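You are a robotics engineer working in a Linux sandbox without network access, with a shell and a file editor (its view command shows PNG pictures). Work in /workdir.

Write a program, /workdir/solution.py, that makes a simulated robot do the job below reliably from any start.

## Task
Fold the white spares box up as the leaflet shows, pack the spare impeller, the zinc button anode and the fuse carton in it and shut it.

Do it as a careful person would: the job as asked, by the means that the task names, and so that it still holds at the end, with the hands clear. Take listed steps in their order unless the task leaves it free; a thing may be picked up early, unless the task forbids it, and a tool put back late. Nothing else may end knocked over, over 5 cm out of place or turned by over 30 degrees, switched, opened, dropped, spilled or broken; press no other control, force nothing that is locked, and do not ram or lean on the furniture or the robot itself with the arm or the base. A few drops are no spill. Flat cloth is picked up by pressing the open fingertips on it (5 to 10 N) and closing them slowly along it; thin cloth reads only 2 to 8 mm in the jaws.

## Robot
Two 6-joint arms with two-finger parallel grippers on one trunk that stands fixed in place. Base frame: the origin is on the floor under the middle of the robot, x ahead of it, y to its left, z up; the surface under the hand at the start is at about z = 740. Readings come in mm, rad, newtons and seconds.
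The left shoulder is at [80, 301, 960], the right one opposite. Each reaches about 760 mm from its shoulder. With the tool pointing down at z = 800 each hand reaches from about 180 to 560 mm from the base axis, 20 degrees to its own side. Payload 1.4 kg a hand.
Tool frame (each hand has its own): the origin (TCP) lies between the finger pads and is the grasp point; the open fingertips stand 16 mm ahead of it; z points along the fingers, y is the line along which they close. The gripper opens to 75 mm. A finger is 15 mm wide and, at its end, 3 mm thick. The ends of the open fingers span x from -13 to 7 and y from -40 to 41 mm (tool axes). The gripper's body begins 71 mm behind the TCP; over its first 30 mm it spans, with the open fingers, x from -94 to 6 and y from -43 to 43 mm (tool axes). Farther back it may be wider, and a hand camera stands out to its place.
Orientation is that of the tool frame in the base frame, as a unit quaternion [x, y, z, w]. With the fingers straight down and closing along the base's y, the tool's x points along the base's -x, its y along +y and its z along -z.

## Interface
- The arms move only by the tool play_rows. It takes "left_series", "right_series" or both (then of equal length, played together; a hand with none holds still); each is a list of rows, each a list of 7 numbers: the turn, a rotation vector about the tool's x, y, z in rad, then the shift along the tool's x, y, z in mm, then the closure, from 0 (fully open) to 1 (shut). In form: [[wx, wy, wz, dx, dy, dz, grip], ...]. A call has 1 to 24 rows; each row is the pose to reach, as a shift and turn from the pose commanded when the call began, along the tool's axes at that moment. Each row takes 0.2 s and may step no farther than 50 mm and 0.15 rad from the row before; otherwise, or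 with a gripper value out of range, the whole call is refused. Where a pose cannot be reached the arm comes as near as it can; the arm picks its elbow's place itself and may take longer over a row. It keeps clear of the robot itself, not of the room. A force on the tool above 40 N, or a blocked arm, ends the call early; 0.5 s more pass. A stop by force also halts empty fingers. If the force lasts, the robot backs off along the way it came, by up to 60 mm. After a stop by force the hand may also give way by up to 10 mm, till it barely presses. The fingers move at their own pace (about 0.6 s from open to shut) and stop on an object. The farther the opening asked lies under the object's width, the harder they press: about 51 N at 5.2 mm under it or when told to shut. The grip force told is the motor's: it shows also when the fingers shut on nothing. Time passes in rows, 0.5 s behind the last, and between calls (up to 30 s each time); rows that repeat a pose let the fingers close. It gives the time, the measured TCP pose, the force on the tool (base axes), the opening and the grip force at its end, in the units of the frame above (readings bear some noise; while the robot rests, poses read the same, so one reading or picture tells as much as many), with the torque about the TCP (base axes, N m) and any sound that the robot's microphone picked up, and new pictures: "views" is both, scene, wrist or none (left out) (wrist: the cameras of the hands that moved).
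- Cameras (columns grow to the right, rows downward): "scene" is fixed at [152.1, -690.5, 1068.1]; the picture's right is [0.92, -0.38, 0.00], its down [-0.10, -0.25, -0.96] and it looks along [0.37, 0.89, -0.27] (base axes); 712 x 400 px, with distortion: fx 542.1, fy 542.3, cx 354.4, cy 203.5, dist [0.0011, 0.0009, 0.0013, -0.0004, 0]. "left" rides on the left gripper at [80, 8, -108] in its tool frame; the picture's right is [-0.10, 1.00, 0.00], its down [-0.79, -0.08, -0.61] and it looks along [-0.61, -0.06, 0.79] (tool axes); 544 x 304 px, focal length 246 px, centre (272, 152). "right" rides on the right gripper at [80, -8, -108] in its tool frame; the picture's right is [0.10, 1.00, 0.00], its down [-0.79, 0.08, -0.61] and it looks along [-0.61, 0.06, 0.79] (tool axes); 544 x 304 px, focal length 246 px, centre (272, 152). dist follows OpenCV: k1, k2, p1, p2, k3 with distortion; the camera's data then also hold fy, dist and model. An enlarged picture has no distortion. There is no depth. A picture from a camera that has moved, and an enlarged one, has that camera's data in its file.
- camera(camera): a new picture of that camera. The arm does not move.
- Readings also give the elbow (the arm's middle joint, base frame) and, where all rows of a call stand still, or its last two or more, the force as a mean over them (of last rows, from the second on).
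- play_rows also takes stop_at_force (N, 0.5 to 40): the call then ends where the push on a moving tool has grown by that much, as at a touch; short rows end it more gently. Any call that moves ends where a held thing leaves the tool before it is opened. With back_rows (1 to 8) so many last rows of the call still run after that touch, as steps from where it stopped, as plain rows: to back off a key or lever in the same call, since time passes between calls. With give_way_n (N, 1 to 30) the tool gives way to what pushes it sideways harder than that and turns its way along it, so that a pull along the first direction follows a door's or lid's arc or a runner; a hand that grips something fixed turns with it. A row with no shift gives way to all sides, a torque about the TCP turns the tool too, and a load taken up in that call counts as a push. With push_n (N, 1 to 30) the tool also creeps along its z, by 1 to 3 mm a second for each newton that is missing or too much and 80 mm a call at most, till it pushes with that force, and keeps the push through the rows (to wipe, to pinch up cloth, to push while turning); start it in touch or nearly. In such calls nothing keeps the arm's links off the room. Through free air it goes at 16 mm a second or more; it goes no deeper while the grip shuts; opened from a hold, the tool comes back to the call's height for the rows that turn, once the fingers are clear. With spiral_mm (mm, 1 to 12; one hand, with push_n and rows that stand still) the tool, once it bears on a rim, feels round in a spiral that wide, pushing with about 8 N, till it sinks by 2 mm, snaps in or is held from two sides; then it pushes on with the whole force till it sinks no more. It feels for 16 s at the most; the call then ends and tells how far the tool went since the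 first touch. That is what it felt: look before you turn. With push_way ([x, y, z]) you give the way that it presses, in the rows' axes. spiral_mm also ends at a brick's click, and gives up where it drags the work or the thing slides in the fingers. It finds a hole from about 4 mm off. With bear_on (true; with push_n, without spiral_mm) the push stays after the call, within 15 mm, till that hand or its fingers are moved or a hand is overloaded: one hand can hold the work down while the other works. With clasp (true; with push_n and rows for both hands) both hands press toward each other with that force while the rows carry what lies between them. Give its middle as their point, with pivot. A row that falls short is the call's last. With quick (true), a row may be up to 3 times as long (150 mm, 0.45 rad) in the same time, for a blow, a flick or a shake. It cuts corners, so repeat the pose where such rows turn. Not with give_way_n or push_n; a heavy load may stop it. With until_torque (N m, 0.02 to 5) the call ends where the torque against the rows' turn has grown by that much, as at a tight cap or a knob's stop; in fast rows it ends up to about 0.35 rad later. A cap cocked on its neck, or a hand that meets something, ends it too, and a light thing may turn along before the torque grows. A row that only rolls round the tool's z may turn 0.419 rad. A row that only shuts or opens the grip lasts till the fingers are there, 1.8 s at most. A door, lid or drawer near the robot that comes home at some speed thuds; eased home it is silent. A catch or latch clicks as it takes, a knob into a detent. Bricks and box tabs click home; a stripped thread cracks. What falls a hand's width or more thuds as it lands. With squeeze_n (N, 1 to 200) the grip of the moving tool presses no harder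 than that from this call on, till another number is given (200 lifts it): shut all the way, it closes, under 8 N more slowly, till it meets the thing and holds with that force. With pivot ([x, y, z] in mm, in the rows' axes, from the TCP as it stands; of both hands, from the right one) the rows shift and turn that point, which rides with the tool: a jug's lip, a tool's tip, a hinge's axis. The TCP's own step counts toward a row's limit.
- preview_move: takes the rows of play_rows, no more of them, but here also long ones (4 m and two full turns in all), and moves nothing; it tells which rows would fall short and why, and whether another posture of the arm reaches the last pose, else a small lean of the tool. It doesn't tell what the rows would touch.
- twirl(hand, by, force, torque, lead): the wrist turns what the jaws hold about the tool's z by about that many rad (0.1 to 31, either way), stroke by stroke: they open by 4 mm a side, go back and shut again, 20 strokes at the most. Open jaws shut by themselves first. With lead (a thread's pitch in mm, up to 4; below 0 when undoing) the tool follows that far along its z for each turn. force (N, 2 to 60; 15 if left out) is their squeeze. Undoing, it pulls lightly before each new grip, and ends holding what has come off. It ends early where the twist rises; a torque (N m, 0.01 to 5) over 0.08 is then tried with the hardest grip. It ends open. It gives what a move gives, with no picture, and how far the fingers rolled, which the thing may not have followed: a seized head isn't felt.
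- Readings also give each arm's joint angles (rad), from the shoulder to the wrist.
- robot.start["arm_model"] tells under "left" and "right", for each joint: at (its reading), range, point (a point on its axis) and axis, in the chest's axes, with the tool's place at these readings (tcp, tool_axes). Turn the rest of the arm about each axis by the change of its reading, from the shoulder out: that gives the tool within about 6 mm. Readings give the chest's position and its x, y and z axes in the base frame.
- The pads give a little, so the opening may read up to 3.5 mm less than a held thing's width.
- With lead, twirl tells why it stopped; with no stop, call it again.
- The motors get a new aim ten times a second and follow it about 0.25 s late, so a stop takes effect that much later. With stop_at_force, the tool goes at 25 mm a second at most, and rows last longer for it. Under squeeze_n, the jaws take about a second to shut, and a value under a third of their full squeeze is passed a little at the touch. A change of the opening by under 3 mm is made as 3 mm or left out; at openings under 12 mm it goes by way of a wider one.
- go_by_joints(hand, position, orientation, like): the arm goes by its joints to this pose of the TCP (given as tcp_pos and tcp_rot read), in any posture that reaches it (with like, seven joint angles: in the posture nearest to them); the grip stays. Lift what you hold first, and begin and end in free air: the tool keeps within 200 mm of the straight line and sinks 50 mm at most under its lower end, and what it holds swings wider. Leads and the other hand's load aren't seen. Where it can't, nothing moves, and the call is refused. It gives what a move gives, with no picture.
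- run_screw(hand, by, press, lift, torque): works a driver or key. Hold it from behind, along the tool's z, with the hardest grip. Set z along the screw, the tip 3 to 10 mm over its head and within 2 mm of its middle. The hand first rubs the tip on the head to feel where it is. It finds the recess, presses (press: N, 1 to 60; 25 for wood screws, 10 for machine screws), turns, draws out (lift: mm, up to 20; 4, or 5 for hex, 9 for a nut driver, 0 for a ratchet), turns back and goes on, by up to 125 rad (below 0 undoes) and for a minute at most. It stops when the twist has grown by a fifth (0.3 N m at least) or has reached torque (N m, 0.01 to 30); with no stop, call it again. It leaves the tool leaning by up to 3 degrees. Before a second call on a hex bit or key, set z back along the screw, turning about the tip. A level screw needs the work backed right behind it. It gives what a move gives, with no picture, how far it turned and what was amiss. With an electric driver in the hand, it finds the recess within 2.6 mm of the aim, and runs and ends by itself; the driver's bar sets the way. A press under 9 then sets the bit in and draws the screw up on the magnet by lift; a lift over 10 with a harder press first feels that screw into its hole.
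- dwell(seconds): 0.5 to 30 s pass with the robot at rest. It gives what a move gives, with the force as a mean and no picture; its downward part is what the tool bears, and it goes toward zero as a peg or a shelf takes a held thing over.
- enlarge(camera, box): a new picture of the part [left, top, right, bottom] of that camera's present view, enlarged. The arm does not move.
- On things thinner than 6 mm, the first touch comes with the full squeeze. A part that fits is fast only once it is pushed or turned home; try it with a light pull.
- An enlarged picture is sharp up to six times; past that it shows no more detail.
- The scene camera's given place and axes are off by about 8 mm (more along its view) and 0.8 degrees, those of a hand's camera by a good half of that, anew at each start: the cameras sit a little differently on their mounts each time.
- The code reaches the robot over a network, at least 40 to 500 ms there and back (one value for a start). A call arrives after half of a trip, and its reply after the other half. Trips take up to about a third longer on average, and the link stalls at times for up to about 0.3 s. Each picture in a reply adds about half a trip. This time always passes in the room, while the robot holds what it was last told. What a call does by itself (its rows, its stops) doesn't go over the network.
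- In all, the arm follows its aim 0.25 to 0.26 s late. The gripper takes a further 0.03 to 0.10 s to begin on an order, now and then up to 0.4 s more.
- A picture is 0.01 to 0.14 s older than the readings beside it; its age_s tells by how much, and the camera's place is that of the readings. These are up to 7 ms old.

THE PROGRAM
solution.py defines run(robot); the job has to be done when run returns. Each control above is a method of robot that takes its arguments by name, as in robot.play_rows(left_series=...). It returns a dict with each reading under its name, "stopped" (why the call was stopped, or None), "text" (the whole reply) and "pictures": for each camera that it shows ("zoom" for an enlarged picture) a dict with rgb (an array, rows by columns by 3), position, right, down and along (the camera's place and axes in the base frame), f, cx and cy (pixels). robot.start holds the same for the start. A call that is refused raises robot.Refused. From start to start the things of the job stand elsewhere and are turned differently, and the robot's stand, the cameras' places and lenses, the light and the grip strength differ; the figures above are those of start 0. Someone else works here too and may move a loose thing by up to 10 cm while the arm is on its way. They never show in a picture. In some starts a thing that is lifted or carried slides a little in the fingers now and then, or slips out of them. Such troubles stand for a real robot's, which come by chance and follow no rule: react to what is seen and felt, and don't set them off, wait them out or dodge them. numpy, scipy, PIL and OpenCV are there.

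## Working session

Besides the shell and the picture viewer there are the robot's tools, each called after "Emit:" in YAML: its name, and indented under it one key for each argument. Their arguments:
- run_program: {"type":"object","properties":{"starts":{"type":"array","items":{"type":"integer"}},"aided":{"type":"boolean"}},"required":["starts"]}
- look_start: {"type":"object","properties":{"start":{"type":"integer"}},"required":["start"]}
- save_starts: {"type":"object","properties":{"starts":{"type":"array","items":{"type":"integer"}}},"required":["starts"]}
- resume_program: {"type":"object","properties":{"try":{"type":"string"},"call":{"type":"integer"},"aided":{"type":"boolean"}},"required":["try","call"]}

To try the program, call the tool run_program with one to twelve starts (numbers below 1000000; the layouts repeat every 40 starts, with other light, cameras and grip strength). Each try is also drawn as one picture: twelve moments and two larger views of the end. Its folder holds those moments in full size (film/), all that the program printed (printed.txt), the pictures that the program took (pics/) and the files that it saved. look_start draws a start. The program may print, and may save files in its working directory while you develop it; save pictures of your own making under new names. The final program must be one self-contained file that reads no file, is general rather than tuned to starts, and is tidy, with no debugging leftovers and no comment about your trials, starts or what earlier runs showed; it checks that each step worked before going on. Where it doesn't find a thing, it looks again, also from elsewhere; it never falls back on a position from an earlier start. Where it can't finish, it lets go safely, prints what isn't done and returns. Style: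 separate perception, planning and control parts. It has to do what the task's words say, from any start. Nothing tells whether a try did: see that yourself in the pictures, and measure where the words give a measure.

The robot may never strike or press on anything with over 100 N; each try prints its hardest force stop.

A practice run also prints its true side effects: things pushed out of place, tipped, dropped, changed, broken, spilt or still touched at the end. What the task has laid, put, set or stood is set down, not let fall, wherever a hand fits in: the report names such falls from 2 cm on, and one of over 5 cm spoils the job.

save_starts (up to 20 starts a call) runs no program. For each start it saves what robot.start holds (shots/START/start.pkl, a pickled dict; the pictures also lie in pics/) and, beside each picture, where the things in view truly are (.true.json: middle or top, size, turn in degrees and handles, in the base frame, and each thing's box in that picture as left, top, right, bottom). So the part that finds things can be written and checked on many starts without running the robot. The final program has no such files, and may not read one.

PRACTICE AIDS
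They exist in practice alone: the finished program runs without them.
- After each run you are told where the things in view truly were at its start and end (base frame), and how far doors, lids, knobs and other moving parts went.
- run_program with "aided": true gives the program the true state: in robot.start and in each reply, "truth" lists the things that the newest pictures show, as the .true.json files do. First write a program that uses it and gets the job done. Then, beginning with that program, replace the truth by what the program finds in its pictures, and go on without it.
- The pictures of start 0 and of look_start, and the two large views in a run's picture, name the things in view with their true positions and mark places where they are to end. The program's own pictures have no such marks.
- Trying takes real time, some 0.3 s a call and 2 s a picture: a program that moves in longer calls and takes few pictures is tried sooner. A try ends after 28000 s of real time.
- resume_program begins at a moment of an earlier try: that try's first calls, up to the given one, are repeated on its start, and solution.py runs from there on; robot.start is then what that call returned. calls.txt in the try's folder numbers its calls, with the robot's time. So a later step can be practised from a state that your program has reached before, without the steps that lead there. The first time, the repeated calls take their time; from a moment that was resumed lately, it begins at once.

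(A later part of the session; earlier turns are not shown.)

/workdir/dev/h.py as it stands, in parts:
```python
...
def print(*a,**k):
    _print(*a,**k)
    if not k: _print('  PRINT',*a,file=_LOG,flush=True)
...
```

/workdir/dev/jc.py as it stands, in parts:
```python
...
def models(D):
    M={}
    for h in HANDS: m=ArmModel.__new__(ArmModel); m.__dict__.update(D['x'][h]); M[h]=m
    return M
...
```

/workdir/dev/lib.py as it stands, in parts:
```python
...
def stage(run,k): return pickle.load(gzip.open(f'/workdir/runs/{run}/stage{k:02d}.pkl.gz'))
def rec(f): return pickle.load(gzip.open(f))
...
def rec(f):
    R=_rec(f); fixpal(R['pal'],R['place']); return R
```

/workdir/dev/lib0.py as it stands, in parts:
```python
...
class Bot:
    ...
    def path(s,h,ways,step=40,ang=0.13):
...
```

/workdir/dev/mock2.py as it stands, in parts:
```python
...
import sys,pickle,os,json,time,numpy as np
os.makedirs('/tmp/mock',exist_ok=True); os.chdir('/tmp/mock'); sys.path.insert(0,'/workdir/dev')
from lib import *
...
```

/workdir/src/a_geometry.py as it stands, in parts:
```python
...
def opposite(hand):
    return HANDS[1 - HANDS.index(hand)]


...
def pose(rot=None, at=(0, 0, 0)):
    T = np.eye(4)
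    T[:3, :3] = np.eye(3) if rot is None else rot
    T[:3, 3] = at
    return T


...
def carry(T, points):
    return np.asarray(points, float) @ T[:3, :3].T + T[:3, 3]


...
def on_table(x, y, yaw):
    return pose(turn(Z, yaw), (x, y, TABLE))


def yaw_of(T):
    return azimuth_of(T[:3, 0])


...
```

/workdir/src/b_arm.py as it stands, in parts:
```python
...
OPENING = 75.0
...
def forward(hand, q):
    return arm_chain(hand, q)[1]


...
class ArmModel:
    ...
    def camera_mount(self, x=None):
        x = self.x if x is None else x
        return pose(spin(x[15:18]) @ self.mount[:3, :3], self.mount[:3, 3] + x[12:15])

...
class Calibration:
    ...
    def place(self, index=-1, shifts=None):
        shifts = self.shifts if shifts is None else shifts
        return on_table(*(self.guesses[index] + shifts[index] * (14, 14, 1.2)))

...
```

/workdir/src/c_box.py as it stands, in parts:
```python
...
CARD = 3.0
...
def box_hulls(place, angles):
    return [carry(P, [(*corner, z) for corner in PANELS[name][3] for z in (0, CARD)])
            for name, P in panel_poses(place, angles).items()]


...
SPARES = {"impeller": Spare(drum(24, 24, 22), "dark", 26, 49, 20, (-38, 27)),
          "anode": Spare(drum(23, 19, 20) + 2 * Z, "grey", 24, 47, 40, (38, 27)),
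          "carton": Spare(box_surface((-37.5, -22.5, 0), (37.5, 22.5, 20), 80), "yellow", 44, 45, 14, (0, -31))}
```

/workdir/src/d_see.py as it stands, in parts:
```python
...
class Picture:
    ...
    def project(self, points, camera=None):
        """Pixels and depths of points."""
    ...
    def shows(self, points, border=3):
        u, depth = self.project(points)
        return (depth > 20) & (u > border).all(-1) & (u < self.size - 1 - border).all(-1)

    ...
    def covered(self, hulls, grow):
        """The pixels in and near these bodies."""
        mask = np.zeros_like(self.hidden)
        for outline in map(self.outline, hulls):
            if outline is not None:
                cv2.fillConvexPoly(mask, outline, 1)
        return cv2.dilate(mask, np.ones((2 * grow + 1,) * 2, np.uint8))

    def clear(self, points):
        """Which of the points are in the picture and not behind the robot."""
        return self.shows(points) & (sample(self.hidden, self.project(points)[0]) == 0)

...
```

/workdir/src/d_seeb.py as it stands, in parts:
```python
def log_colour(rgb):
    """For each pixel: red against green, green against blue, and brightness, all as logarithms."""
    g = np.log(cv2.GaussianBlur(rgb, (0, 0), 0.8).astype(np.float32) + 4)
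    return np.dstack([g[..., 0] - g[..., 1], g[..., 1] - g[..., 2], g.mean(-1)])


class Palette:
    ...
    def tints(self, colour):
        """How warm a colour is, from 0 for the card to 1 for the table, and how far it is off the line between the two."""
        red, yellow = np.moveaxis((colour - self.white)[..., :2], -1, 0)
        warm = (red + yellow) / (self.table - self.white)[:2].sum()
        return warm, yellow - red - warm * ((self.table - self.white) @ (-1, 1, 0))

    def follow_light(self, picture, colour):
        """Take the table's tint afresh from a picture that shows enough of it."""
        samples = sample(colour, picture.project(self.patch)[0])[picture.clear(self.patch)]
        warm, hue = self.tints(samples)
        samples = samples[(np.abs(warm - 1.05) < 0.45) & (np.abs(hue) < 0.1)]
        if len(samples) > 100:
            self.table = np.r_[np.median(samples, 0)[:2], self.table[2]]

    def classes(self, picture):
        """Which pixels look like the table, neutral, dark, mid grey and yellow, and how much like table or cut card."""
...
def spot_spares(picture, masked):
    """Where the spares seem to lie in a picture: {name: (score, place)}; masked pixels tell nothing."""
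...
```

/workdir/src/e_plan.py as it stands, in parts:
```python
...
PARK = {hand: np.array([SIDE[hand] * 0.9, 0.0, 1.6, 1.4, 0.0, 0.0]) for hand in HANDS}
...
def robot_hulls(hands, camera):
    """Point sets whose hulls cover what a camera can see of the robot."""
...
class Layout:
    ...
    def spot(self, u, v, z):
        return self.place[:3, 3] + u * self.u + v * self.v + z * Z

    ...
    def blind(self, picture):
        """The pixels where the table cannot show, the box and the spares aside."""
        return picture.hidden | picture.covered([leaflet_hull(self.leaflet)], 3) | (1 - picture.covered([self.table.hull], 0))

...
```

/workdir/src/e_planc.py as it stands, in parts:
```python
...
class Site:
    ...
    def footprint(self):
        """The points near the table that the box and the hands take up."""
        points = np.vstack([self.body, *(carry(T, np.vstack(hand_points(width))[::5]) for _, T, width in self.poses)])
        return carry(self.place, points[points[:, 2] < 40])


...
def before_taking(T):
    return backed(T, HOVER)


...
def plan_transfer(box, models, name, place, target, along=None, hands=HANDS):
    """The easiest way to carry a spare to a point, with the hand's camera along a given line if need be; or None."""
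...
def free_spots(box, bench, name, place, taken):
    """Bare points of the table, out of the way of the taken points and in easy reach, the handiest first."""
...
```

```bash
cd /workdir; cat runs/098_start309/log.txt | cut -c1-200 | head -70; cat src/d_seeb.py
```

```text
STAGE 0 look over the table call 0 clock 0 18:31:56
  calibrate left 3-17 (292,-215,-54.6) true (294,-216,-54.8) misfit 0.75 tips True
  calibrate right 28-45 (288,-215,-54.7) true (294,-216,-54.8) misfit 0.76 tips True
  spares 57 r
  spares 59 r impeller(303,36,0.0) err[-0.3  0.1]
  spares 61 r
  spares 63 r
  spares 65 r impeller(303,36,0.0) err[-0.3 -0.4]
  spares 67 r
  spares 70 r
  spares 73 r
  spares 75 r
  spares 77 l impeller(302,38,0.0) err[-0.8  1.1]
  spares 79 l impeller(304,38,0.0) err[1.2 1.6]
  spares 81 r
  spares 83 l impeller(306,38,0.0) err[3.2 1.1] anode(566,-10,0.0) err[0.6 3.3]
  spares 85 l impeller(304,39,0.0) err[0.7 2.6]
  spares 87 r
  spares 89 r
  spares 91 l
  spares 93 l anode(565,-12,0.0) err[-0.4  0.8]
  spares 95 r
  spares 98 r anode(565,-13,0.0) err[-0.4  0.3]
  spares 101 r
  spares 103 r
  spares 105 r
  spares 107 l impeller(304,40,0.0) err[0.7 3.6]
  spares 109 r
  spares 111 l anode(564,-12,0.0) err[-0.9  0.8]
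  spares 113 r
  spares 115 r
  spares 118 r
  spares 121 r
  spares 125 r
  spares 127 l
  spares 129 r
  spares 131 r
  spares 133 l anode(564,-12,0.0) err[-0.9  1.8]
  spares 135 r
  spares 137 r
  spares 139 r
  spares 141 r
  spares 143 l impeller(302,37,0.0) err[-1.8  0.6]
  spares 145 r
  spares 147 r
  spares 149 l
  spares 151 r
  spares 153 l
  spares 155 r
  spares 157 l
  spares 159 r
  spares 162 r
  spares 164 r
  spares 166 r
  spares 168 r
  spares 170 l
  spares 172 l impeller(304,39,0.0) err[1.2 2.6]
  spares 174 r
  spares 176 r
  spares 178 r
  spares 181 r anode(565,-14,0.0) err[-0.4 -0.7]
  spares 183 l
  spares 186 r
  spares 188 r
  spares 190 r
  spares 192 l anode(562,-6,0.0) err[-3.9  7.8]
  spares 194 r
  spares 196 r
  spares 198 r
  spares 200 l

def log_colour(rgb):
    """For each pixel: red against green, green against blue, and brightness, all as logarithms."""
    g = np.log(cv2.GaussianBlur(rgb, (0, 0), 0.8).astype(np.float32) + 4)
    return np.dstack([g[..., 0] - g[..., 1], g[..., 1] - g[..., 2], g.mean(-1)])


class Palette:
    """How one camera renders the white card and the table, learnt from pictures of the flat blank."""

    def __init__(self, pictures, place):
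        rim, outward = BLANK_RIM
        around = rim + 22 * outward - CARD * Z

        def colour(points):
            points = carry(place, points)
            return np.median(np.vstack([sample(log_colour(p.rgb), p.project(points)[0])[p.clear(points)] for p in pictures]), 0)

        self.white, self.table = colour(rim - 15 * outward), colour(around[~on_blank(around, 12)])
        patch = place[:3, 3] + [(x, y, 0) for x in range(-450, 451, 12) for y in range(-450, 451, 12) if np.hypot(x, y) < 450]
        self.patch = patch[(patch - place[:3, 3]) @ unit(place[:3, 3] * SIDEWAYS) > -60]  # where the table is sure to be

    def tints(self, colour):
        """How warm a colour is, from 0 for the card to 1 for the table, and how far it is off the line between the two."""
        red, yellow = np.moveaxis((colour - self.white)[..., :2], -1, 0)
        warm = (red + yellow) / (self.table - self.white)[:2].sum()
        return warm, yellow - red - warm * ((self.table - self.white) @ (-1, 1, 0))

    def follow_light(self, picture, colour):
        """Take the table's tint afresh from a picture that shows enough of it."""
        samples = sample(colour, picture.project(self.patch)[0])[picture.clear(self.patch)]
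        warm, hue = self.tints(samples)
        samples = samples[(np.abs(warm - 1.05) < 0.45) & (np.abs(hue) < 0.1)]
        if len(samples) > 100:
            self.table = np.r_[np.median(samples, 0)[:2], self.table[2]]

    def classes(self, picture):
        """Which pixels look like the table, neutral, dark, mid grey and yellow, and how much like table or cut card."""
        colour = log_colour(picture.rgb)
        self.follow_light(picture, colour)
        warm, hue = self.tints(colour)
        hue, (red, yellow, _) = cv2.GaussianBlur(hue, (0, 0), 1.5), np.moveaxis(colour - self.white, -1, 0)
        level = colour[..., 2] - self.table[2]
        neutral = (np.abs(warm) < 0.45) & (np.abs(hue) < 0.2)
        streak = cv2.morphologyEx(warm.clip(0) - 0.7 * level, cv2.MORPH_TOPHAT, np.ones((7, 7), np.uint8))
        olive = 5 * (hue - 0.03).clip(0)  # shaded card takes on the tint of the walls
        brown = np.maximum((warm - olive - 0.25) / 0.45, (streak - 0.1) / 0.4).clip(0, 1).astype(np.float32)
        table = (warm > 0.55) & (warm < 1.6) & (np.abs(hue) < 0.06) & (level > -1.0)
        return {"brown": brown, "table": table, "bare": np.abs(hue) < 0.035, "neutral": neutral, "dark": (level < -0.5) & ~table,
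                "grey": neutral & (level > -0.5), "yellow": (yellow > 0.45) & (hue > 0.3) & (red < 0.38 * yellow)}


class Bench:
    """A plan of the table, from the votes of many pictures."""

    CELL, LOW, SHAPE = 5.0, np.array([-200.0, -900.0]), (250, 360)

    def __init__(self, blank):
        self.blank = blank
        self.grid = np.stack(np.meshgrid(*map(np.arange, self.SHAPE), indexing="ij"), -1) * self.CELL + self.LOW
        self.points = np.concatenate([self.grid, np.full(self.SHAPE + (1,), TABLE)], -1)
        self.votes = {name: np.zeros(self.SHAPE, np.float32) for name in ("all", "table", "neutral")}

    def add(self, picture):
        rays = self.points - picture.pose[:3, 3]
        steep = -rays[..., 2] / np.linalg.norm(rays, axis=-1)
        weight = picture.clear(self.points) * (steep > 0.2) * steep
        card = on_blank(carry(inverse(self.blank), self.points), 8)
        pixels = picture.project(self.points)[0]
        self.votes["all"] += weight * ~card
        for name, image in (("table", picture.classes["table"] & picture.classes["bare"]), ("neutral", picture.classes["neutral"])):
            self.votes[name] += weight * ~card * sample(image.astype(np.float32), pixels)

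    def share(self, name):
        return self.votes[name] / (self.votes["all"] + 0.2)

    def leaflet(self):
        """The middle of the leaflet's foot, with x pointing to its back."""
        half = LEAFLET_SIZE[0] / 2
        x, y = np.meshgrid(*[np.arange(-50, 51) * self.CELL] * 2, indexing="ij")
        body = ((x > 0) & (x < 90) & (np.abs(y) < half)).astype(np.float32)
        around = ((x > -35) & (x < 25) & (np.abs(y) < half + 35)) * (1 - body)
        table, neutral = self.share("table"), self.share("neutral")
        found = []
        for yaw in range(-80, 81, 2):
            M = cv2.getRotationMatrix2D((50, 50), yaw, 1)
            score = sum(cv2.filter2D(image, -1, cv2.warpAffine(kernel.astype(np.float32), M, (101, 101)), borderType=cv2.BORDER_CONSTANT)
                        for image, kernel in ((neutral - 3 * table, body), (2 * table - neutral, around)))
            score[np.hypot(*np.moveaxis(self.grid, -1, 0)) < 380] = -np.inf
            i = np.unravel_index(score.argmax(), score.shape)
            found.append((float(score[i]) / body.sum(), *self.grid[i], yaw))
        score, x, y, yaw = max(found)
        return on_table(x, y, yaw) if score > 0.5 else None

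    def outline(self):
        """The rectangle that the table fills."""
        seen = self.votes["all"] / (self.votes["all"] + 0.2)
        evidence = self.share("table") + self.share("neutral") - 0.6 * seen
        away = np.linalg.norm(self.grid - self.blank[:2, 3], axis=-1)

        def totals(along, within, start):
            """The running total of the evidence, cell by cell along an axis."""
            bins = np.clip((along[within] - start) / self.CELL + 1, 0, 400).astype(int)
            return np.cumsum(np.bincount(bins, evidence[within], 401))

        found, cells = [], int(Table.WIDTH / self.CELL)
        for yaw in range(-60, 61, 2):
            x, y = np.moveaxis(self.grid @ turn(Z, yaw)[:2, :2], -1, 0)
            x0, y0 = self.blank[:2, 3] @ turn(Z, yaw)[:2, :2]
            inward = totals(-x, away < 480, 60 - x0)
            near = x0 - 60 - self.CELL * inward.argmax()
            across = totals(y, (x > near + 20) & (x < near + 400), y0 - 1000)
            found.append((inward.max() - 3 * abs(yaw), yaw, near, y0 - 1000 + self.CELL * (across[cells:] - across[:-cells]).argmax()))
        return Table(*max(found)[1:])


def closed(mask, size):
    """The mask with its gaps up to this size filled."""
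    return cv2.morphologyEx(mask.astype(np.float32), cv2.MORPH_CLOSE, cv2.getStructuringElement(cv2.MORPH_ELLIPSE, (int(size) | 1,) * 2))


def spot_spares(picture, masked):
    """Where the spares seem to lie in a picture: {name: (score, place)}; masked pixels tell nothing."""
    cell, low = 4.0, np.array([-160.0, -850.0])
    grid = np.stack(np.meshgrid(np.arange(255), np.arange(425), indexing="ij"), -1) * cell + low
    points = np.concatenate([grid, np.full(grid.shape[:2] + (1,), TABLE + 12)], -1)
    rays = points - picture.pose[:3, 3]
    pixels = picture.project(points)[0]
    seen = picture.shows(points) & (sample(masked, pixels) == 0) & (-rays[..., 2] > 0.3 * np.linalg.norm(rays, axis=-1))
    radius = np.hypot(*np.meshgrid(*[np.arange(-18, 19) * cell] * 2))

    def mean(image, inner, outer):
        kernel = ((radius >= inner) & (radius <= outer)).astype(np.float32)
        return cv2.filter2D((image * seen).astype(np.float32), -1, kernel / kernel.sum(), borderType=cv2.BORDER_CONSTANT)

    plan = {name: sample(image.astype(np.float32), pixels) for name, image in picture.classes.items()}
    other, found, plan["dark"] = 1 - plan["table"], {}, closed(plan["dark"] * seen, 5)
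    far = np.min([np.linalg.norm(grid - arm_base(hand)[:2], axis=-1) for hand in HANDS], 0) > 700
    for name, (_, colour, *_) in SPARES.items():
        if name == "carton":
            score = np.minimum(2.5 * mean(plan[colour], 0, 30), mean(other, 0, 22)) - 2.5 * mean(other, 56, 70)
        else:
            score = mean(plan[colour], 0, 19) - 2.5 * mean(other, 42, 56)
        score -= 1.5 * np.maximum(0, 0.6 - mean(plan["table"], 44, 66)) + far
        i = np.unravel_index(score.argmax(), score.shape)
        if score[i] > 0.45:
            found[name] = float(score[i]), on_table(*grid[i], 0)
    return found


def fit_spare(picture, masked, name, place):
    """Fit a spare's hull to its blot on the table: (the part of the hull that the blot fills, place)."""
    hull, zoom = SPARES[name].hull, 2
    corners = picture.project(carry(place, drum(52 if name == "carton" else 36, 52 if name == "carton" else 36, 22)))[0]
    low, high = np.clip([corners.min(0), corners.max(0) + 1], 0, picture.size).astype(int)
    window = np.s_[low[1]:high[1], low[0]:high[0]]
    blot = ~picture.classes["table"][window] & (masked[window] == 0) & (picture.covered([carry(place, 1.4 * drum(38, 38, 16))], 0)[window] > 0)
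    blot = cv2.resize(blot.astype(np.float32), None, fx=zoom, fy=zoom)
    if name == "impeller":
        blot = closed(blot, 0.5 * (high - low).mean())
    blot = cv2.GaussianBlur(blot, (0, 0), 0.08 * (high - low).mean())

    def filled(x):
        pixels = (picture.project(carry(on_table(*x), hull))[0] - low + 0.5) * zoom - 0.5
        outline = cv2.convexHull(np.round(8 * pixels).astype(np.int32))
        shape = cv2.fillConvexPoly(np.zeros(blot.shape, np.uint8), outline, 255, cv2.LINE_AA, 3) / 255.0
        return float((blot * shape).sum() / max(shape.sum(), cv2.contourArea(outline) / 64))

    x = max((np.array([*place[:2, 3], yaw]) for yaw in (range(0, 180, 12) if name == "carton" else [0])), key=filled)
    moves = np.vstack([np.zeros(3)] + [s * e for e in np.diag([1, 1, 1.5])[:3 if name == "carton" else 2] for s in (1, -1)])
    for step in (4, 4, 2, 2, 2, 1, 1, 1, 1, 0.5, 0.5, 0.5):
        x = max(x + step * moves, key=filled)
    return filled(x), on_table(*x)
```

View /workdir/runs/098_start309/film.png

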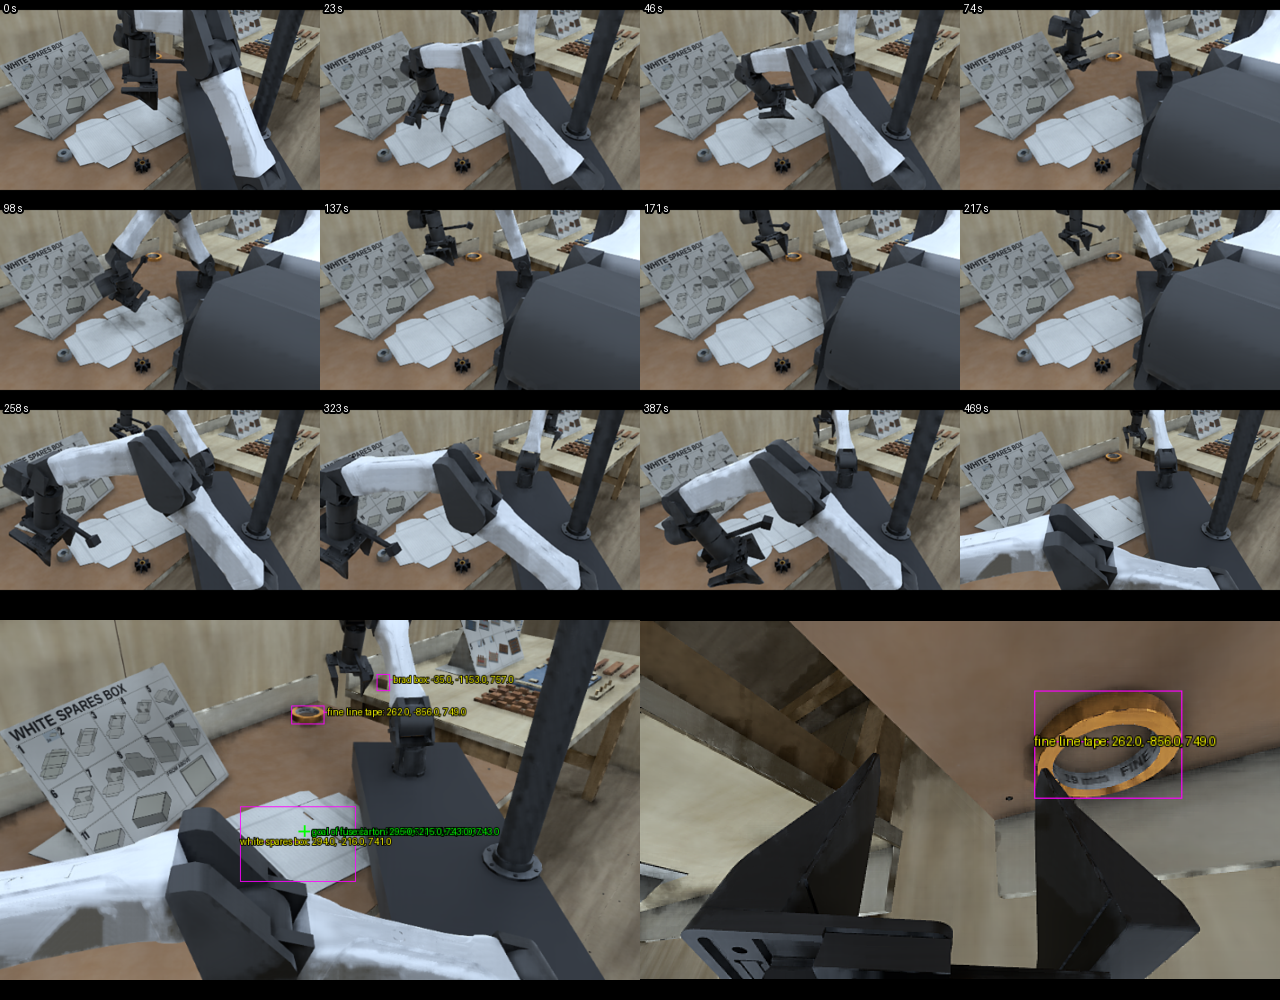

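```bash
cd /workdir && cat dev/lib.py; cat > /tmp/s1.py <<'EOF'
import sys; sys.path.insert(0,'/workdir/dev')
from lib import *
import glob
tiles=[]
for f in sorted(glob.glob('/workdir/runs/098_start309/spare*.pkl.gz')):
    d=rec(f); p=d['pic']
    if 'carton' not in d['true']: continue
    c=np.array(d['true']['carton'][0])
    if p.shows(c[None])[0] and np.linalg.norm(c-p.pose[:3,3])<600:
        p.classes=d['pal'][p.camera].classes(p)
        px=p.project(c[None])[0][0]
        masked=p.blind | p.covered(box_hulls(d['place'],d['angles']),3)
        s=spot_spares(p,masked).get('carton')
        print(f[-16:],c,px,p.clear(c[None]),p.blind[int(px[1]),int(px[0])],round(np.linalg.norm(c-p.pose[:3,3])),s and (round(s[0],2),s[1][:2,3]))
        im=p.rgb.copy(); im[masked>0]=im[masked>0]//2+np.array([60,0,0],np.uint8); im[p.classes['yellow']]=(0,255,255); cv2.circle(im,tuple(px.astype(int)),30,(255,0,0),1); cv2.putText(im,f[-11:-7],(5,20),0,0.7,(255,255,0),2); tiles.append(im)
tiles=tiles[:9]
while len(tiles)%3: tiles.append(0*tiles[0])
cv2.imwrite('/tmp/v.png',np.vstack([np.hstack(tiles[i:i+3]) for i in range(0,len(tiles),3)])[...,::-1])
EOF
python3 /tmp/s1.py
```

```text
import sys,pickle,json,glob,os,numpy as np,cv2
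_G={'__name__':'sol'}; exec(compile(''.join(open(f).read() for f in sorted(glob.glob('/workdir/src/[a-z]_*.py'))),'src','exec'),_G); globals().update({k:v for k,v in _G.items() if not k.startswith('__')})
np.set_printoptions(precision=2,suppress=True,linewidth=200)
def start(s): return pickle.load(open(f'/workdir/shots/{s}/start.pkl','rb'))
def things(s):
    T={}
    for f in glob.glob(f'/workdir/shots/{s}/pics/*.true.json'):
        for t in json.load(open(f))['things']: T[t['name'].replace('white spares box','').strip()]=t
    return T
def loadpic(f):
    c=json.load(open(f.replace('.png','.json'))); c['rgb']=cv2.imread(f)[:,:,::-1]; return Picture(c,os.path.basename(f)[4:-4])
import types as _t,gzip
_m=_t.ModuleType('sol'); _m.__dict__.update(_G); sys.modules['sol']=_m
class Truth: pass
_m.Truth=Truth
for _k,_v in list(_G.items()):
    if isinstance(_v,type) and not _v.__module__.startswith(('scipy','numpy')): _v.__module__='sol'
def stage(run,k): return pickle.load(gzip.open(f'/workdir/runs/{run}/stage{k:02d}.pkl.gz'))
def rec(f): return pickle.load(gzip.open(f))
def fixpal(pals,place):
    for pal in pals.values():
        if not hasattr(pal,'patch'):
            patch = place[:3, 3] + [(x, y, 0) for x in range(-450, 451, 12) for y in range(-450, 451, 12) if np.hypot(x, y) < 450]
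            pal.patch = patch[(patch - place[:3, 3]) @ unit(place[:3, 3] * SIDEWAYS) > -60]
_rec=rec
def rec(f):
    R=_rec(f); fixpal(R['pal'],R['place']); return R
spare0070.pkl.gz [  58.82 -461.83  750.  ] [257.24 170.74] [False] 1 406 None
spare0075.pkl.gz [  58.82 -461.83  750.  ] [237.31   5.11] [ True] 0 351 None
spare0081.pkl.gz [  58.82 -461.83  750.  ] [274.69  80.25] [ True] 0 331 None
spare0101.pkl.gz [  58.82 -461.83  750.  ] [314.22  79.58] [False] 1 322 (0.65, array([  68., -490.]))
spare0103.pkl.gz [  58.82 -461.83  750.  ] [308.61 185.67] [ True] 0 333 (0.81, array([  56., -466.]))
spare0105.pkl.gz [  58.82 -461.83  750.  ] [325.89 201.88] [False] 1 412 None
spare0121.pkl.gz [  58.82 -461.83  750.  ] [371.41  16.4 ] [False] 1 333 (0.88, array([  64., -486.]))
spare0141.pkl.gz [  58.82 -461.83  750.  ] [154.07   7.76] [ True] 0 277 None
spare0147.pkl.gz [  58.82 -461.83  750.  ] [231.83 116.25] [ True] 0 238 (0.57, array([  52., -458.]))
spare0155.pkl.gz [  58.82 -461.83  750.  ] [206.77  28.4 ] [ True] 0 262 None
spare0186.pkl.gz [  58.82 -461.83  750.  ] [375.9  124.32] [ True] 0 278 (0.68, array([  60., -462.]))
```

View /tmp/v.png

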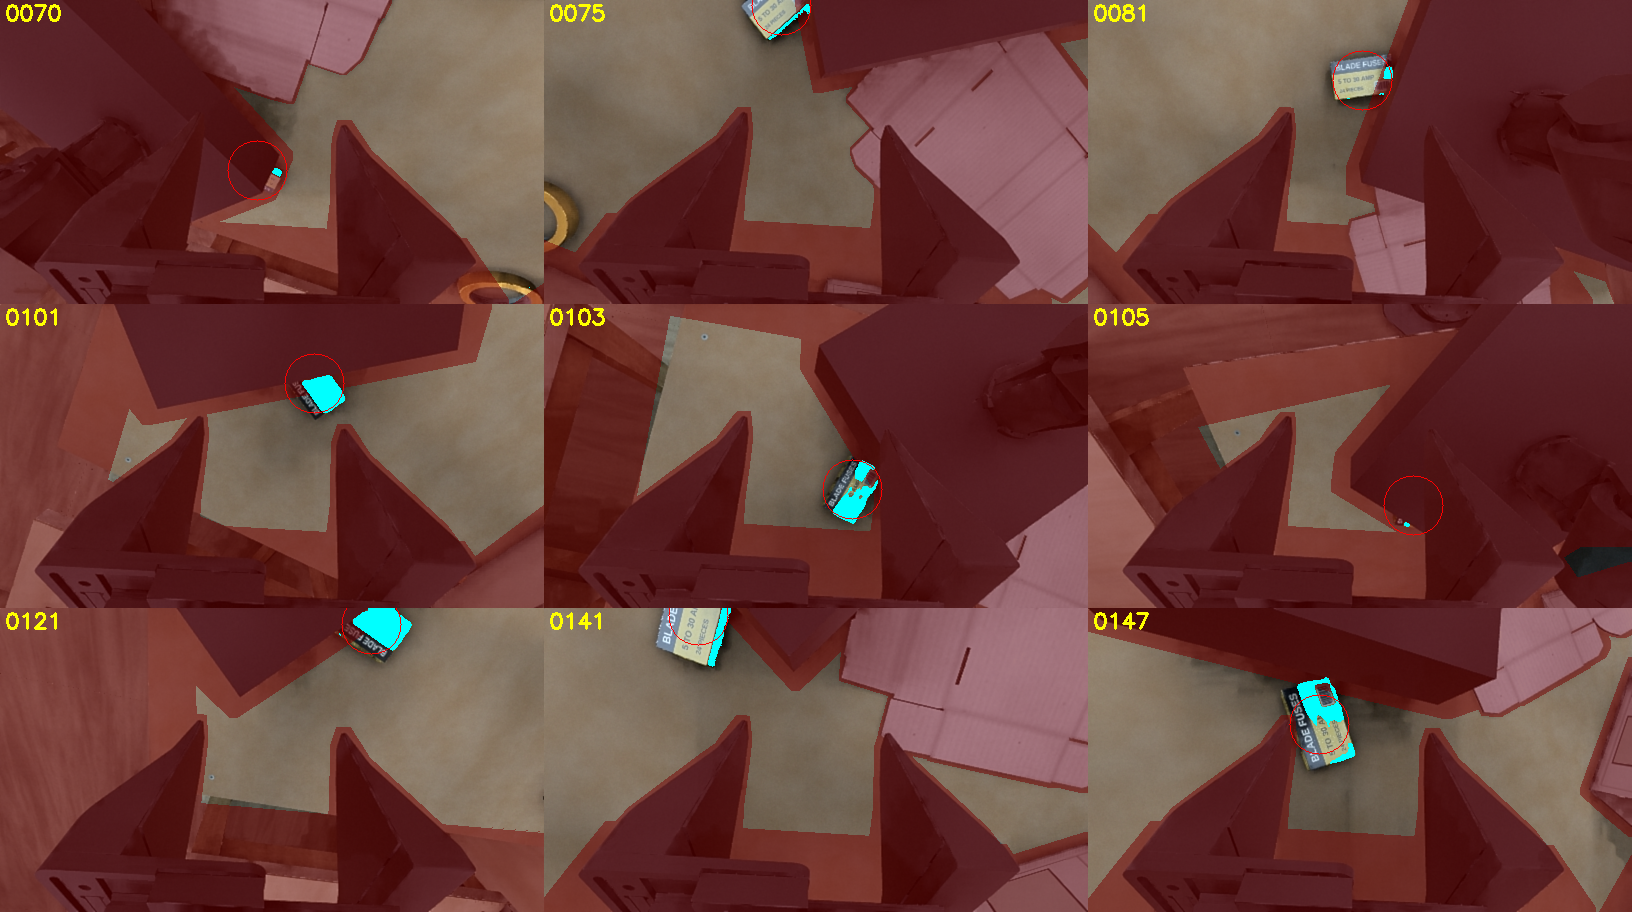

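```bash
cd /workdir && sed -n 120,276p src/e_plan.py; cat > /tmp/s2.py <<'EOF'
import sys; sys.path.insert(0,'/workdir/dev')
from lib import *
for n in ('0075','0081','0141','0147','0155','0103','0186'):
    d=rec(f'/workdir/runs/098_start309/spare{n}.pkl.gz'); p=d['pic']; pal=d['pal'][p.camera]
    c=np.array(d['true']['carton'][0]); T=on_table(c[0],c[1],d['true']['carton'][1])
    col=log_colour(p.rgb); pal.follow_light(p,col); warm,hue=pal.tints(col); red,yel,_=np.moveaxis(col-pal.white,-1,0)
    m=p.covered([carry(T,SPARES['carton'].hull*(0.9,0.9,1))],0)>0
    print(n,'hue',np.percentile(hue[m],[25,50,75,90]),'yel',np.percentile(yel[m],[25,50,75,90]),'red',np.percentile(red[m],[25,50,75,90]),'table',pal.table-pal.white)
EOF
python3 /tmp/s2.py
```

```text
    def panel(self, name, **changes):
        return panel_poses(self.place, {**self.angles, **changes})[name]

    def loose(self):
        """The creases that have been bent and are not locked."""
        return [name for name in CREASES if abs(self.angles[name]) > 3 and name not in self.locked]

    def panels(self):
        """Each panel's pose, and how far from there it may truly be."""
        hulls, sway = box_hulls(self.place, self.angles), np.zeros(len(PANELS))
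        for name, doubt in {**dict.fromkeys(self.loose(), 2), **dict.fromkeys(self.otherwise, 7)}.items():
            bent = box_hulls(self.place, {**self.angles, name: self.angles[name] + doubt})
            sway = np.hypot(sway, [np.linalg.norm(a - b, axis=1).max() for a, b in zip(hulls, bent)])
        return {name: (P, far) for (name, P), far in zip(panel_poses(self.place, self.angles).items(), sway)}

    def clearances(self, hand, T, width, panels, other=None):
        """How far an arm keeps from each obstacle, beyond the margin that it needs."""
        points = carry(T, np.vstack([*hand_points(width), self.load[hand]]))
        centres, radii = arm_balls(hand, T)
        shoulder = np.r_[np.linalg.norm(points - arm_base(hand), axis=1) - SHOULDER, np.full(len(radii), np.inf)]
        points, radii = np.vstack([points, centres]), np.r_[np.zeros(len(points)), radii]
        found = {"beam": np.minimum(box_distance(points, *BEAM), shoulder), "table": points[:, 2] - TABLE}
        if self.leaflet is not None:
            found["leaflet"] = leaflet_distance(self.leaflet, points)
        if self.spares:
            found["spares"] = np.min([spare_distance(name, place, points) for name, place in self.spares.items()], 0)
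        found.update({name: panel_distance(name, P, points) - sway for name, (P, sway) in panels.items()})
        out = {name: float((d - radii).min()) - MARGIN.get(name, 10.0) for name, d in found.items()}
        if other is not None:
            out["arm"] = hands_apart({hand: T, opposite(hand): other[0]}, {hand: width, opposite(hand): other[1]}) - MARGIN["arm"]
        return out

    def route(self, model, start, goal, width, other):
        """Joint angles to pass through from start to goal, as clear of everything as the two ends allow."""
        panels = self.panels()
        tools = [model.tool(q) for q in (start, goal)]
        at_ends = [self.clearances(model.hand, T, width, panels, other) for T in tools]
        known = {}

        def leg(a, b):
            key = a.tobytes() + b.tobytes()
            if key not in known:
                worst = 0.0
                for q in np.linspace(a, b, 3 + int(np.abs(b - a).max() / 0.07))[1:]:
                    T = model.tool(q)
                    away = [0.15 * gap(T, end)[0] for end in tools]
                    for name, c in self.clearances(model.hand, T, width, panels, other).items():
                        worst = min(worst, c - min(0.0, *(e[name] + d - 2 for e, d in zip(at_ends, away))))
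                known[key] = worst
            return known[key]

        def stops(T):
            poses = [backed(T, 50), shifted(T, 60 * Z), shifted(backed(T, 40), 60 * Z), shifted(T, 120 * Z)]
            return [[]] + [[q] for q, room in map(model.joints_for, poses) if room > 0]

        def cost(way):
            return sum(np.abs(b - a).max() + 0.2 for a, b in zip(way, way[1:]))

        chance = np.random.default_rng(0)
        middles = [np.clip((start + goal) / 2 + chance.normal([0, -0.25, -0.1, 0, 0, 0], 0.3), JOINT_LOW + 0.05, JOINT_HIGH - 0.05)
                   for _ in range(12)]
        ways = [[start, *a, *m, *b, goal] for a in stops(tools[0]) for b in stops(tools[1])
                for m in [[]] + [[q] for q in middles + [PARK[model.hand]]]]
        best, best_score = None, -np.inf
        for way in sorted(ways, key=cost):
            score = 0.0
            for a, b in zip(way, way[1:]):
                score = min(score, leg(a, b)) if score > best_score else score
            if score > best_score:
                best, best_score = way, score
            if best_score >= 0:
                break
        return best[1:]

    def level_way(self, model, start, goal, width, other):
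        """Poses at the height of the start and straight toward the goal, as far as they have room."""
        panels, end = self.panels(), shifted(goal, (start[2, 3] - goal[2, 3]) * Z)

        def has_room(T):
            return model.joints_for(T)[1] > 0.02 and min(self.clearances(model.hand, T, width, panels, other).values()) > 8

        poses = (blend(start, end, s) for s in np.linspace(0, 1, 2 + int(gap(start, end)[0] / 29))[1:])
        return list(itertools.takewhile(has_room, poses))

    def blank_views(self, model, seed):
        """Joint angles, varied in every joint, from which the hand's camera looks at the flat blank."""
        chance, other = np.random.default_rng(seed), opposite(model.hand)
        parked = forward(other, PARK[other]), OPENING
        for _ in range(6000):
            at = carry(self.place, chance.uniform((-90, -170, 70), (70, 270, 160)))
            azimuth = azimuth_of(at - arm_base(model.hand))
            pitch, lean, roll = chance.uniform((-50, -35, -100), (20, 35, 100))
            T = pose(turn(Z, azimuth) @ turn(Y, pitch) @ turn(X, lean) @ turn(Z, roll) @ DOWN, at)
            camera = T @ model.mount
            if camera[2, 2] > -0.6 or camera[2, 3] < TABLE + 150:
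                continue
            x, y, _ = carry(inverse(self.place), camera[:3, 3] + camera[:3, 2] * (TABLE - camera[2, 3]) / camera[2, 2])
            q, room = model.joints_for(T)
            if abs(x) < 90 and -110 < y < 240 and room > 0.12:
                if min(self.clearances(model.hand, T, OPENING, {}, parked).values()) > 35:
                    yield q

    def viewpoint(self, model, target, panels, other, distance, pitch, azimuth, lean, aside=0.0):
        """Joint angles at which the hand's camera has the target in view, if the arm has room there."""
        rot = turn(Z, azimuth_of(arm_base(model.hand) - target) + azimuth) @ turn(Y, pitch) @ turn(X, lean) @ axes(-Z, X)
        T = placed(rot, carry(model.mount, distance * unit((aside, -0.15, 1))), target)
        q, room = model.joints_for(T)
        off_trunk = T[0, 3] > 110 or abs(T[1, 3]) > 330
        if room > 0.05 and off_trunk and box_distance(np.linspace((T @ model.mount)[:3, 3], target, 30), *BEAM).min() > 12:
            room = self.clearances(model.hand, T, OPENING, panels, other)
            if min(room.values()) > 8 and room["arm"] > 18:
                return q
        return None

    def plain_view(self, model, target, distance, other):
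        """The steepest and plainest viewpoint, or None."""
        options = itertools.product((-40, -25, -10, 5, 20), (0, 30, -30, 60, -60, 90, -90), (0, 18, -18))
        panels = self.panels()
        views = (self.viewpoint(model, target, panels, other, distance, *option)
                 for option in sorted(options, key=lambda o: abs(o[0] + 28) + 0.4 * abs(o[1]) + abs(o[2])))
        return next((q for q in views if q is not None), None)

    def open_table(self):
        """Points all over the part of the table where a spare could be picked up."""
        points = np.array([(x, y, TABLE) for x in range(-100, 741, 50) for y in range(-900, 901, 50) if np.hypot(x - 60, abs(y) - 300) < 690])
        off_card = np.min([panel_distance(name, P, points) for name, P in panel_poses(self.place, self.angles).items()], 0) > 10
        return points[off_card & (self.table.inset(points) > -10) & (leaflet_distance(self.leaflet, points) > 15)]

    def blind(self, picture):
        """The pixels where the table cannot show, the box and the spares aside."""
        return picture.hidden | picture.covered([leaflet_hull(self.leaflet)], 3) | (1 - picture.covered([self.table.hull], 0))

    def behind_spares(self, picture):
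        return picture.covered([carry(at, SPARES[name].hull) for name, at in self.spares.items()], 8)

    def box_view(self, model, hands, subject, pictures):
        """Joint angles from which the hand's camera would add most to what these pictures tell of the box."""
        hand, hulls = model.hand, dict(zip(PANELS, box_hulls(self.place, self.angles)))
        doubt = Doubt(BoxShape(self.place, self.angles), subject, self.loose(), pictures)
        middle, chance, views = hulls["floor"].mean(0) + 15 * Z, np.random.default_rng(len(pictures)), []
        aim, panels = np.vstack([hulls[name] for name in subject or PANELS]).mean(0) - middle, self.panels()
        for k in range(3000):
            q = self.viewpoint(model, middle + chance.uniform(0, 0.7) * aim, panels, hands[opposite(hand)],
                               *chance.uniform((200, -45, -110, -30, -0.4), (290 + k / 30, 20, 110, 30, 0.4)))
            if q is not None and all(p.camera != hand or np.abs(p.joints - q).max() > 0.4 for p in pictures):
                views.append(q)
            if len(views) == 45:
                break

        def rating(q):
            picture = copy.copy(model.lens)
            picture.pose = model.tool(q) @ model.camera_mount()
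            picture.hidden = picture.covered(robot_hulls({**hands, hand: (model.tool(q), OPENING)}, hand), 4)
            picture.blind = self.blind(picture) | self.behind_spares(picture)
            return np.square(doubt.left(picture)).sum()

        return min(views, key=rating, default=None)
0075 hue [0.1  0.13 0.17 0.44] yel [0.17 0.22 0.27 0.67] red [0.07 0.09 0.1  0.21] table [ 0.24  0.24 -0.57]
0081 hue [0.01 0.15 0.19 0.23] yel [0.01 0.24 0.29 0.36] red [0.01 0.09 0.11 0.13] table [ 0.24  0.24 -0.57]
0141 hue [0.08 0.13 0.17 0.69] yel [0.14 0.23 0.27 0.96] red [0.07 0.09 0.1  0.26] table [ 0.24  0.24 -0.57]
0147 hue [-0.01  0.19  0.34  0.94] yel [-0.    0.3   0.48  1.15] red [0.01 0.11 0.14 0.21] table [ 0.24  0.24 -0.57]
0155 hue [-0.    0.17  0.22  0.4 ] yel [0.   0.28 0.33 0.6 ] red [0.01 0.11 0.12 0.18] table [ 0.24  0.24 -0.57]
0103 hue [0.01 0.3  0.53 0.77] yel [0.02 0.45 0.71 0.97] red [0.02 0.14 0.18 0.2 ] table [ 0.24  0.24 -0.57]
0186 hue [0.01 0.66 0.92 0.98] yel [0.03 0.86 1.12 1.19] red [0.03 0.2  0.21 0.22] table [ 0.24  0.24 -0.57]
```

```bash
cd /workdir && sed -n 175,260p src/e_planc.py; grep -n "hidden" src/f_control.py src/d_see.py; ls runs/097_start269/stage* | tr '\n' ' '; python3 - <<'EOF'
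import sys; sys.path.insert(0,'/workdir/dev')
from lib import *
d=rec('/workdir/runs/098_start309/spare0147.pkl.gz'); print(d['true']); print(SPARES['carton'].hull.min(0),SPARES['carton'].hull.max(0))
EOF
```

```text
# ----- Carrying the spares ------------------------------------------------------

HOVER, LIFT = 65.0, 35.0
Transfer = collections.namedtuple("Transfer", "name hand take put origin place")


def grasp_pose(at, azimuth, pitch):
    """The fingers on either side of a spare that stands at this point, just clear of what it stands on."""
    T = placed(pitched(azimuth, pitch), (-3, 0, 8), at + 12 * Z)
    return shifted(T, (at[2] + 1 - carry(T, FINGER)[:, 2].min()) * Z)


def before_taking(T):
    return backed(T, HOVER)


def before_putting(T):
    return shifted(T, HOVER * Z)


def plan_transfer(box, models, name, place, target, along=None, hands=HANDS):
    """The easiest way to carry a spare to a point, with the hand's camera along a given line if need be; or None."""
    found = []
    for hand, pitch in itertools.product(hands, (0, 10, 20, 30, 41, 50, -12, -20, -28, -34, -40)):
        def easiest(at, azimuths, width, above):
            rated = []
            for azimuth, cost in azimuths:
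                T = grasp_pose(at, azimuth, pitch)
                room = min(slack(box, models[hand], A, width, touching=["floor"]) for A in (T, above(T)))
                if room > 0:
                    rated.append((cost - 2.5 * min(room, 6) - 0.5 * min(room, 24), azimuth))
            return min(rated, default=None)

        def any_way(at):
            return [(azimuth_of(arm_base(hand) - at) + a, 0.1 * abs(a)) for a in (0, 25, -25, 50, -50, 75, -75, 100, -100)]

        def lined_up(yaw, skews):
            return [(yaw + flip + a, abs(a)) for flip in (0, 180) for a in skews]

        at = place[:3, 3]
        take = easiest(at, lined_up(yaw_of(place), (0, 12, -12, 24, -24)) if name == "carton" else any_way(at), OPENING, before_taking)
        put = take and easiest(target, any_way(target) if along is None else
                               lined_up(azimuth_of(along), [0] if name == "carton" else (0, 20, -20)), SPARES[name].width + 10, before_putting)
        if put:
            poses = grasp_pose(at, take[1], pitch), grasp_pose(target, put[1], pitch), place, pose(turn(Z, put[1]), target)
            found.append((max(0.5 * pitch, -2 * pitch) + take[0] + put[0], Transfer(name, hand, *poses)))
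    return min(found, key=lambda f: f[0])[1] if found else None


def sight_line(camera, point):
    """The level direction from a camera to a point of the table, how steeply it looks down (tangent),
    and how well it can judge the distance: 0 at a grazing angle, 1 from above."""
    ray = point - camera[:3, 3]
    slope = -ray[2] / np.linalg.norm(ray[:2])
    return unit(ray * SIDEWAYS), slope, np.clip(3 * (slope - 0.35), 0, 1)


def followed(transfer, place, camera):
    """The transfer for a spare that is seen a little off the place that it was planned for, or None if that is too far."""
    shift, twist = place[:3, 3] - transfer.origin[:3, 3], wrap(2 * (yaw_of(place) - yaw_of(transfer.origin))) / 2
    ahead, _, trust = sight_line(camera, place[:3, 3])
    sure = shift - (1 - trust) * (shift @ ahead) * ahead
    if np.linalg.norm(sure) > 15 or np.linalg.norm(shift) > 35 or abs(twist) > 20 - 10 * trust:
        return None
    motion = shifted(about(transfer.origin[:3, 3], turn(Z, trust * twist)), sure)
    return transfer._replace(take=motion @ transfer.take, origin=motion @ transfer.origin)


def along_sight(camera, point, rise):
    """The shift of a point seen from this camera, if what it lies on turns out to be higher by so much."""
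    ahead, slope, trust = sight_line(camera, point)
    return rise * (Z - trust * ahead / slope)


def free_spots(box, bench, name, place, taken):
    """Bare points of the table, out of the way of the taken points and in easy reach, the handiest first."""
    radius, bare = SPARES[name].radius, (bench.share("table") > 0.5) | on_blank(carry(inverse(bench.blank), bench.points), 12)
    for other, at in {**box.spares, name: place}.items():
        bare |= spare_distance(other, at, bench.points.reshape(-1, 3)).reshape(bare.shape) < 25
    bare = cv2.blur(bare.astype(np.float32), (2 * int(radius / bench.CELL) + 3,) * 2) > 0.85
    points = bench.points[::4, ::4][bare[::4, ::4]]
    points = points[(box.table.inset(points) > radius + 10) & (leaflet_distance(box.leaflet, points) > radius + 25)]
    room = cdist(points[:, :2], taken[:, :2]).min(1) - radius - 25
    for at in box.spares.values():
        room = np.minimum(room, np.linalg.norm(points - at[:3, 3], axis=1) - radius - 85)
    reach = np.min([np.linalg.norm(points - arm_base(hand) * (1, 1, 0) - TABLE * Z, axis=1) for hand in HANDS], 0)
src/f_control.py:196:        picture.hidden = picture.covered(robot_hulls(self.hands(), camera), 4)
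src/d_see.py:21:        self.hidden = self.blind = np.zeros(self.rgb.shape[:2], np.uint8)
src/d_see.py:49:        mask = np.zeros_like(self.hidden)
src/d_see.py:57:        return self.shows(points) & (sample(self.hidden, self.project(points)[0]) == 0)
runs/097_start269/stage00.pkl.gz runs/097_start269/stage01.pkl.gz runs/097_start269/stage02.pkl.gz runs/097_start269/stage03.pkl.gz runs/097_start269/stage04.pkl.gz runs/097_start269/stage05.pkl.gz runs/097_start269/stage06.pkl.gz runs/097_start269/stage07.pkl.gz runs/097_start269/stage08.pkl.gz runs/097_start269/stage09.pkl.gz runs/097_start269/stage10.pkl.gz runs/097_start269/stage11.pkl.gz runs/097_start269/stage12.pkl.gz runs/097_start269/stage13.pkl.gz runs/097_start269/stage14.pkl.gz runs/097_start269/stage15.pkl.gz runs/097_start269/stage16.pkl.gz runs/097_start269/stage17.pkl.gz {'impeller': (array([303.32,  36.42, 751.  ]), -51.0, 0), 'anode': (array([565.37, -13.32, 750.  ]), -95.0, 0), 'carton': (array([  58.82, -461.83,  750.  ]), 118.0, 0)}
[-37.5 -22.5   0. ] [37.5 22.5 20. ]
```

```bash
cd /workdir && cat > /tmp/s3.py <<'EOF'
import sys; sys.path.insert(0,'/workdir/dev')
from lib import *
j,calls,t=stage('097_start269',17); print(calls,j.packed,j.place[:3,3],yaw_of(j.place),{k:v[:3,3] for k,v in j.spares.items()},t.items)
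c=carry(t.W,t.items['carton'][0]); place=on_table(c[0],c[1],t.items['carton'][1]); j.spares.pop('carton')
u,v=SPARES['carton'].slot
tr=plan_transfer(j,j.models,'carton',place,j.spot(u,v,CARD),j.u); print('direct',tr and (tr.hand,tr.take,tr.put))
if not tr:
    taken=j.sites['shut'].footprint(); spots=free_spots(j,j.bench,'carton',place,taken); print(len(spots))
    tr=next(filter(None,(plan_transfer(j,j.models,'carton',place,s) for s in [*spots[:4], *spots[4::1 + len(spots) // 12]])),None); print('aside',tr and (tr.hand,tr.take,tr.put))
m=j.models[tr.hand]; T=before_taking(tr.take)
p=copy.copy(m.lens); p.pose=T@m.camera_mount(); p.hidden=p.covered(robot_hulls({tr.hand:(T,OPENING),opposite(tr.hand):(forward(opposite(tr.hand),PARK[opposite(tr.hand)]),OPENING)},tr.hand),4)
print(p.pose[:3,3],p.clear(carry(place,1.15*SPARES['carton'].hull)),p.clear(carry(place,SPARES['carton'].hull)))
im=np.dstack([p.hidden*100,p.covered([carry(place,SPARES['carton'].hull)],0)*200,0*p.hidden]).astype(np.uint8); cv2.imwrite('/tmp/v.png',im)
EOF
python3 /tmp/s3.py
```

```text
500 {'anode', 'impeller'} [416.18 -86.21 740.  ] -2.033799102390706 {'carton': array([ 251., -834.,  740.]), 'impeller': array([ 377.24, -111.85,  743.  ]), 'anode': array([ 453.19, -114.54,  743.  ])} {'impeller': ([384.0, -127.0, 754.0], -38.0, 0), 'anode': ([458.0, -118.0, 753.0], -62.0, 0), 'carton': ([65.0, -462.0, 750.0], 118.0, 0)}
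direct None
843
aside ('right', array([[  -0.06,    1.  ,   -0.04,   56.79],
       [   0.83,    0.07,    0.56, -463.34],
       [   0.56,    0.  ,   -0.83,  757.62],
       [   0.  ,    0.  ,    0.  ,    1.  ]]), array([[  -0.35,    0.91,   -0.24,   60.84],
       [   0.75,    0.42,    0.51, -601.8 ],
       [   0.56,    0.  ,   -0.83,  757.62],
       [   0.  ,    0.  ,    0.  ,    1.  ]]))
[  52.16 -493.49  950.98] [ True  True  True  True False False  True  True] [ True  True  True  True False False  True  True]
```

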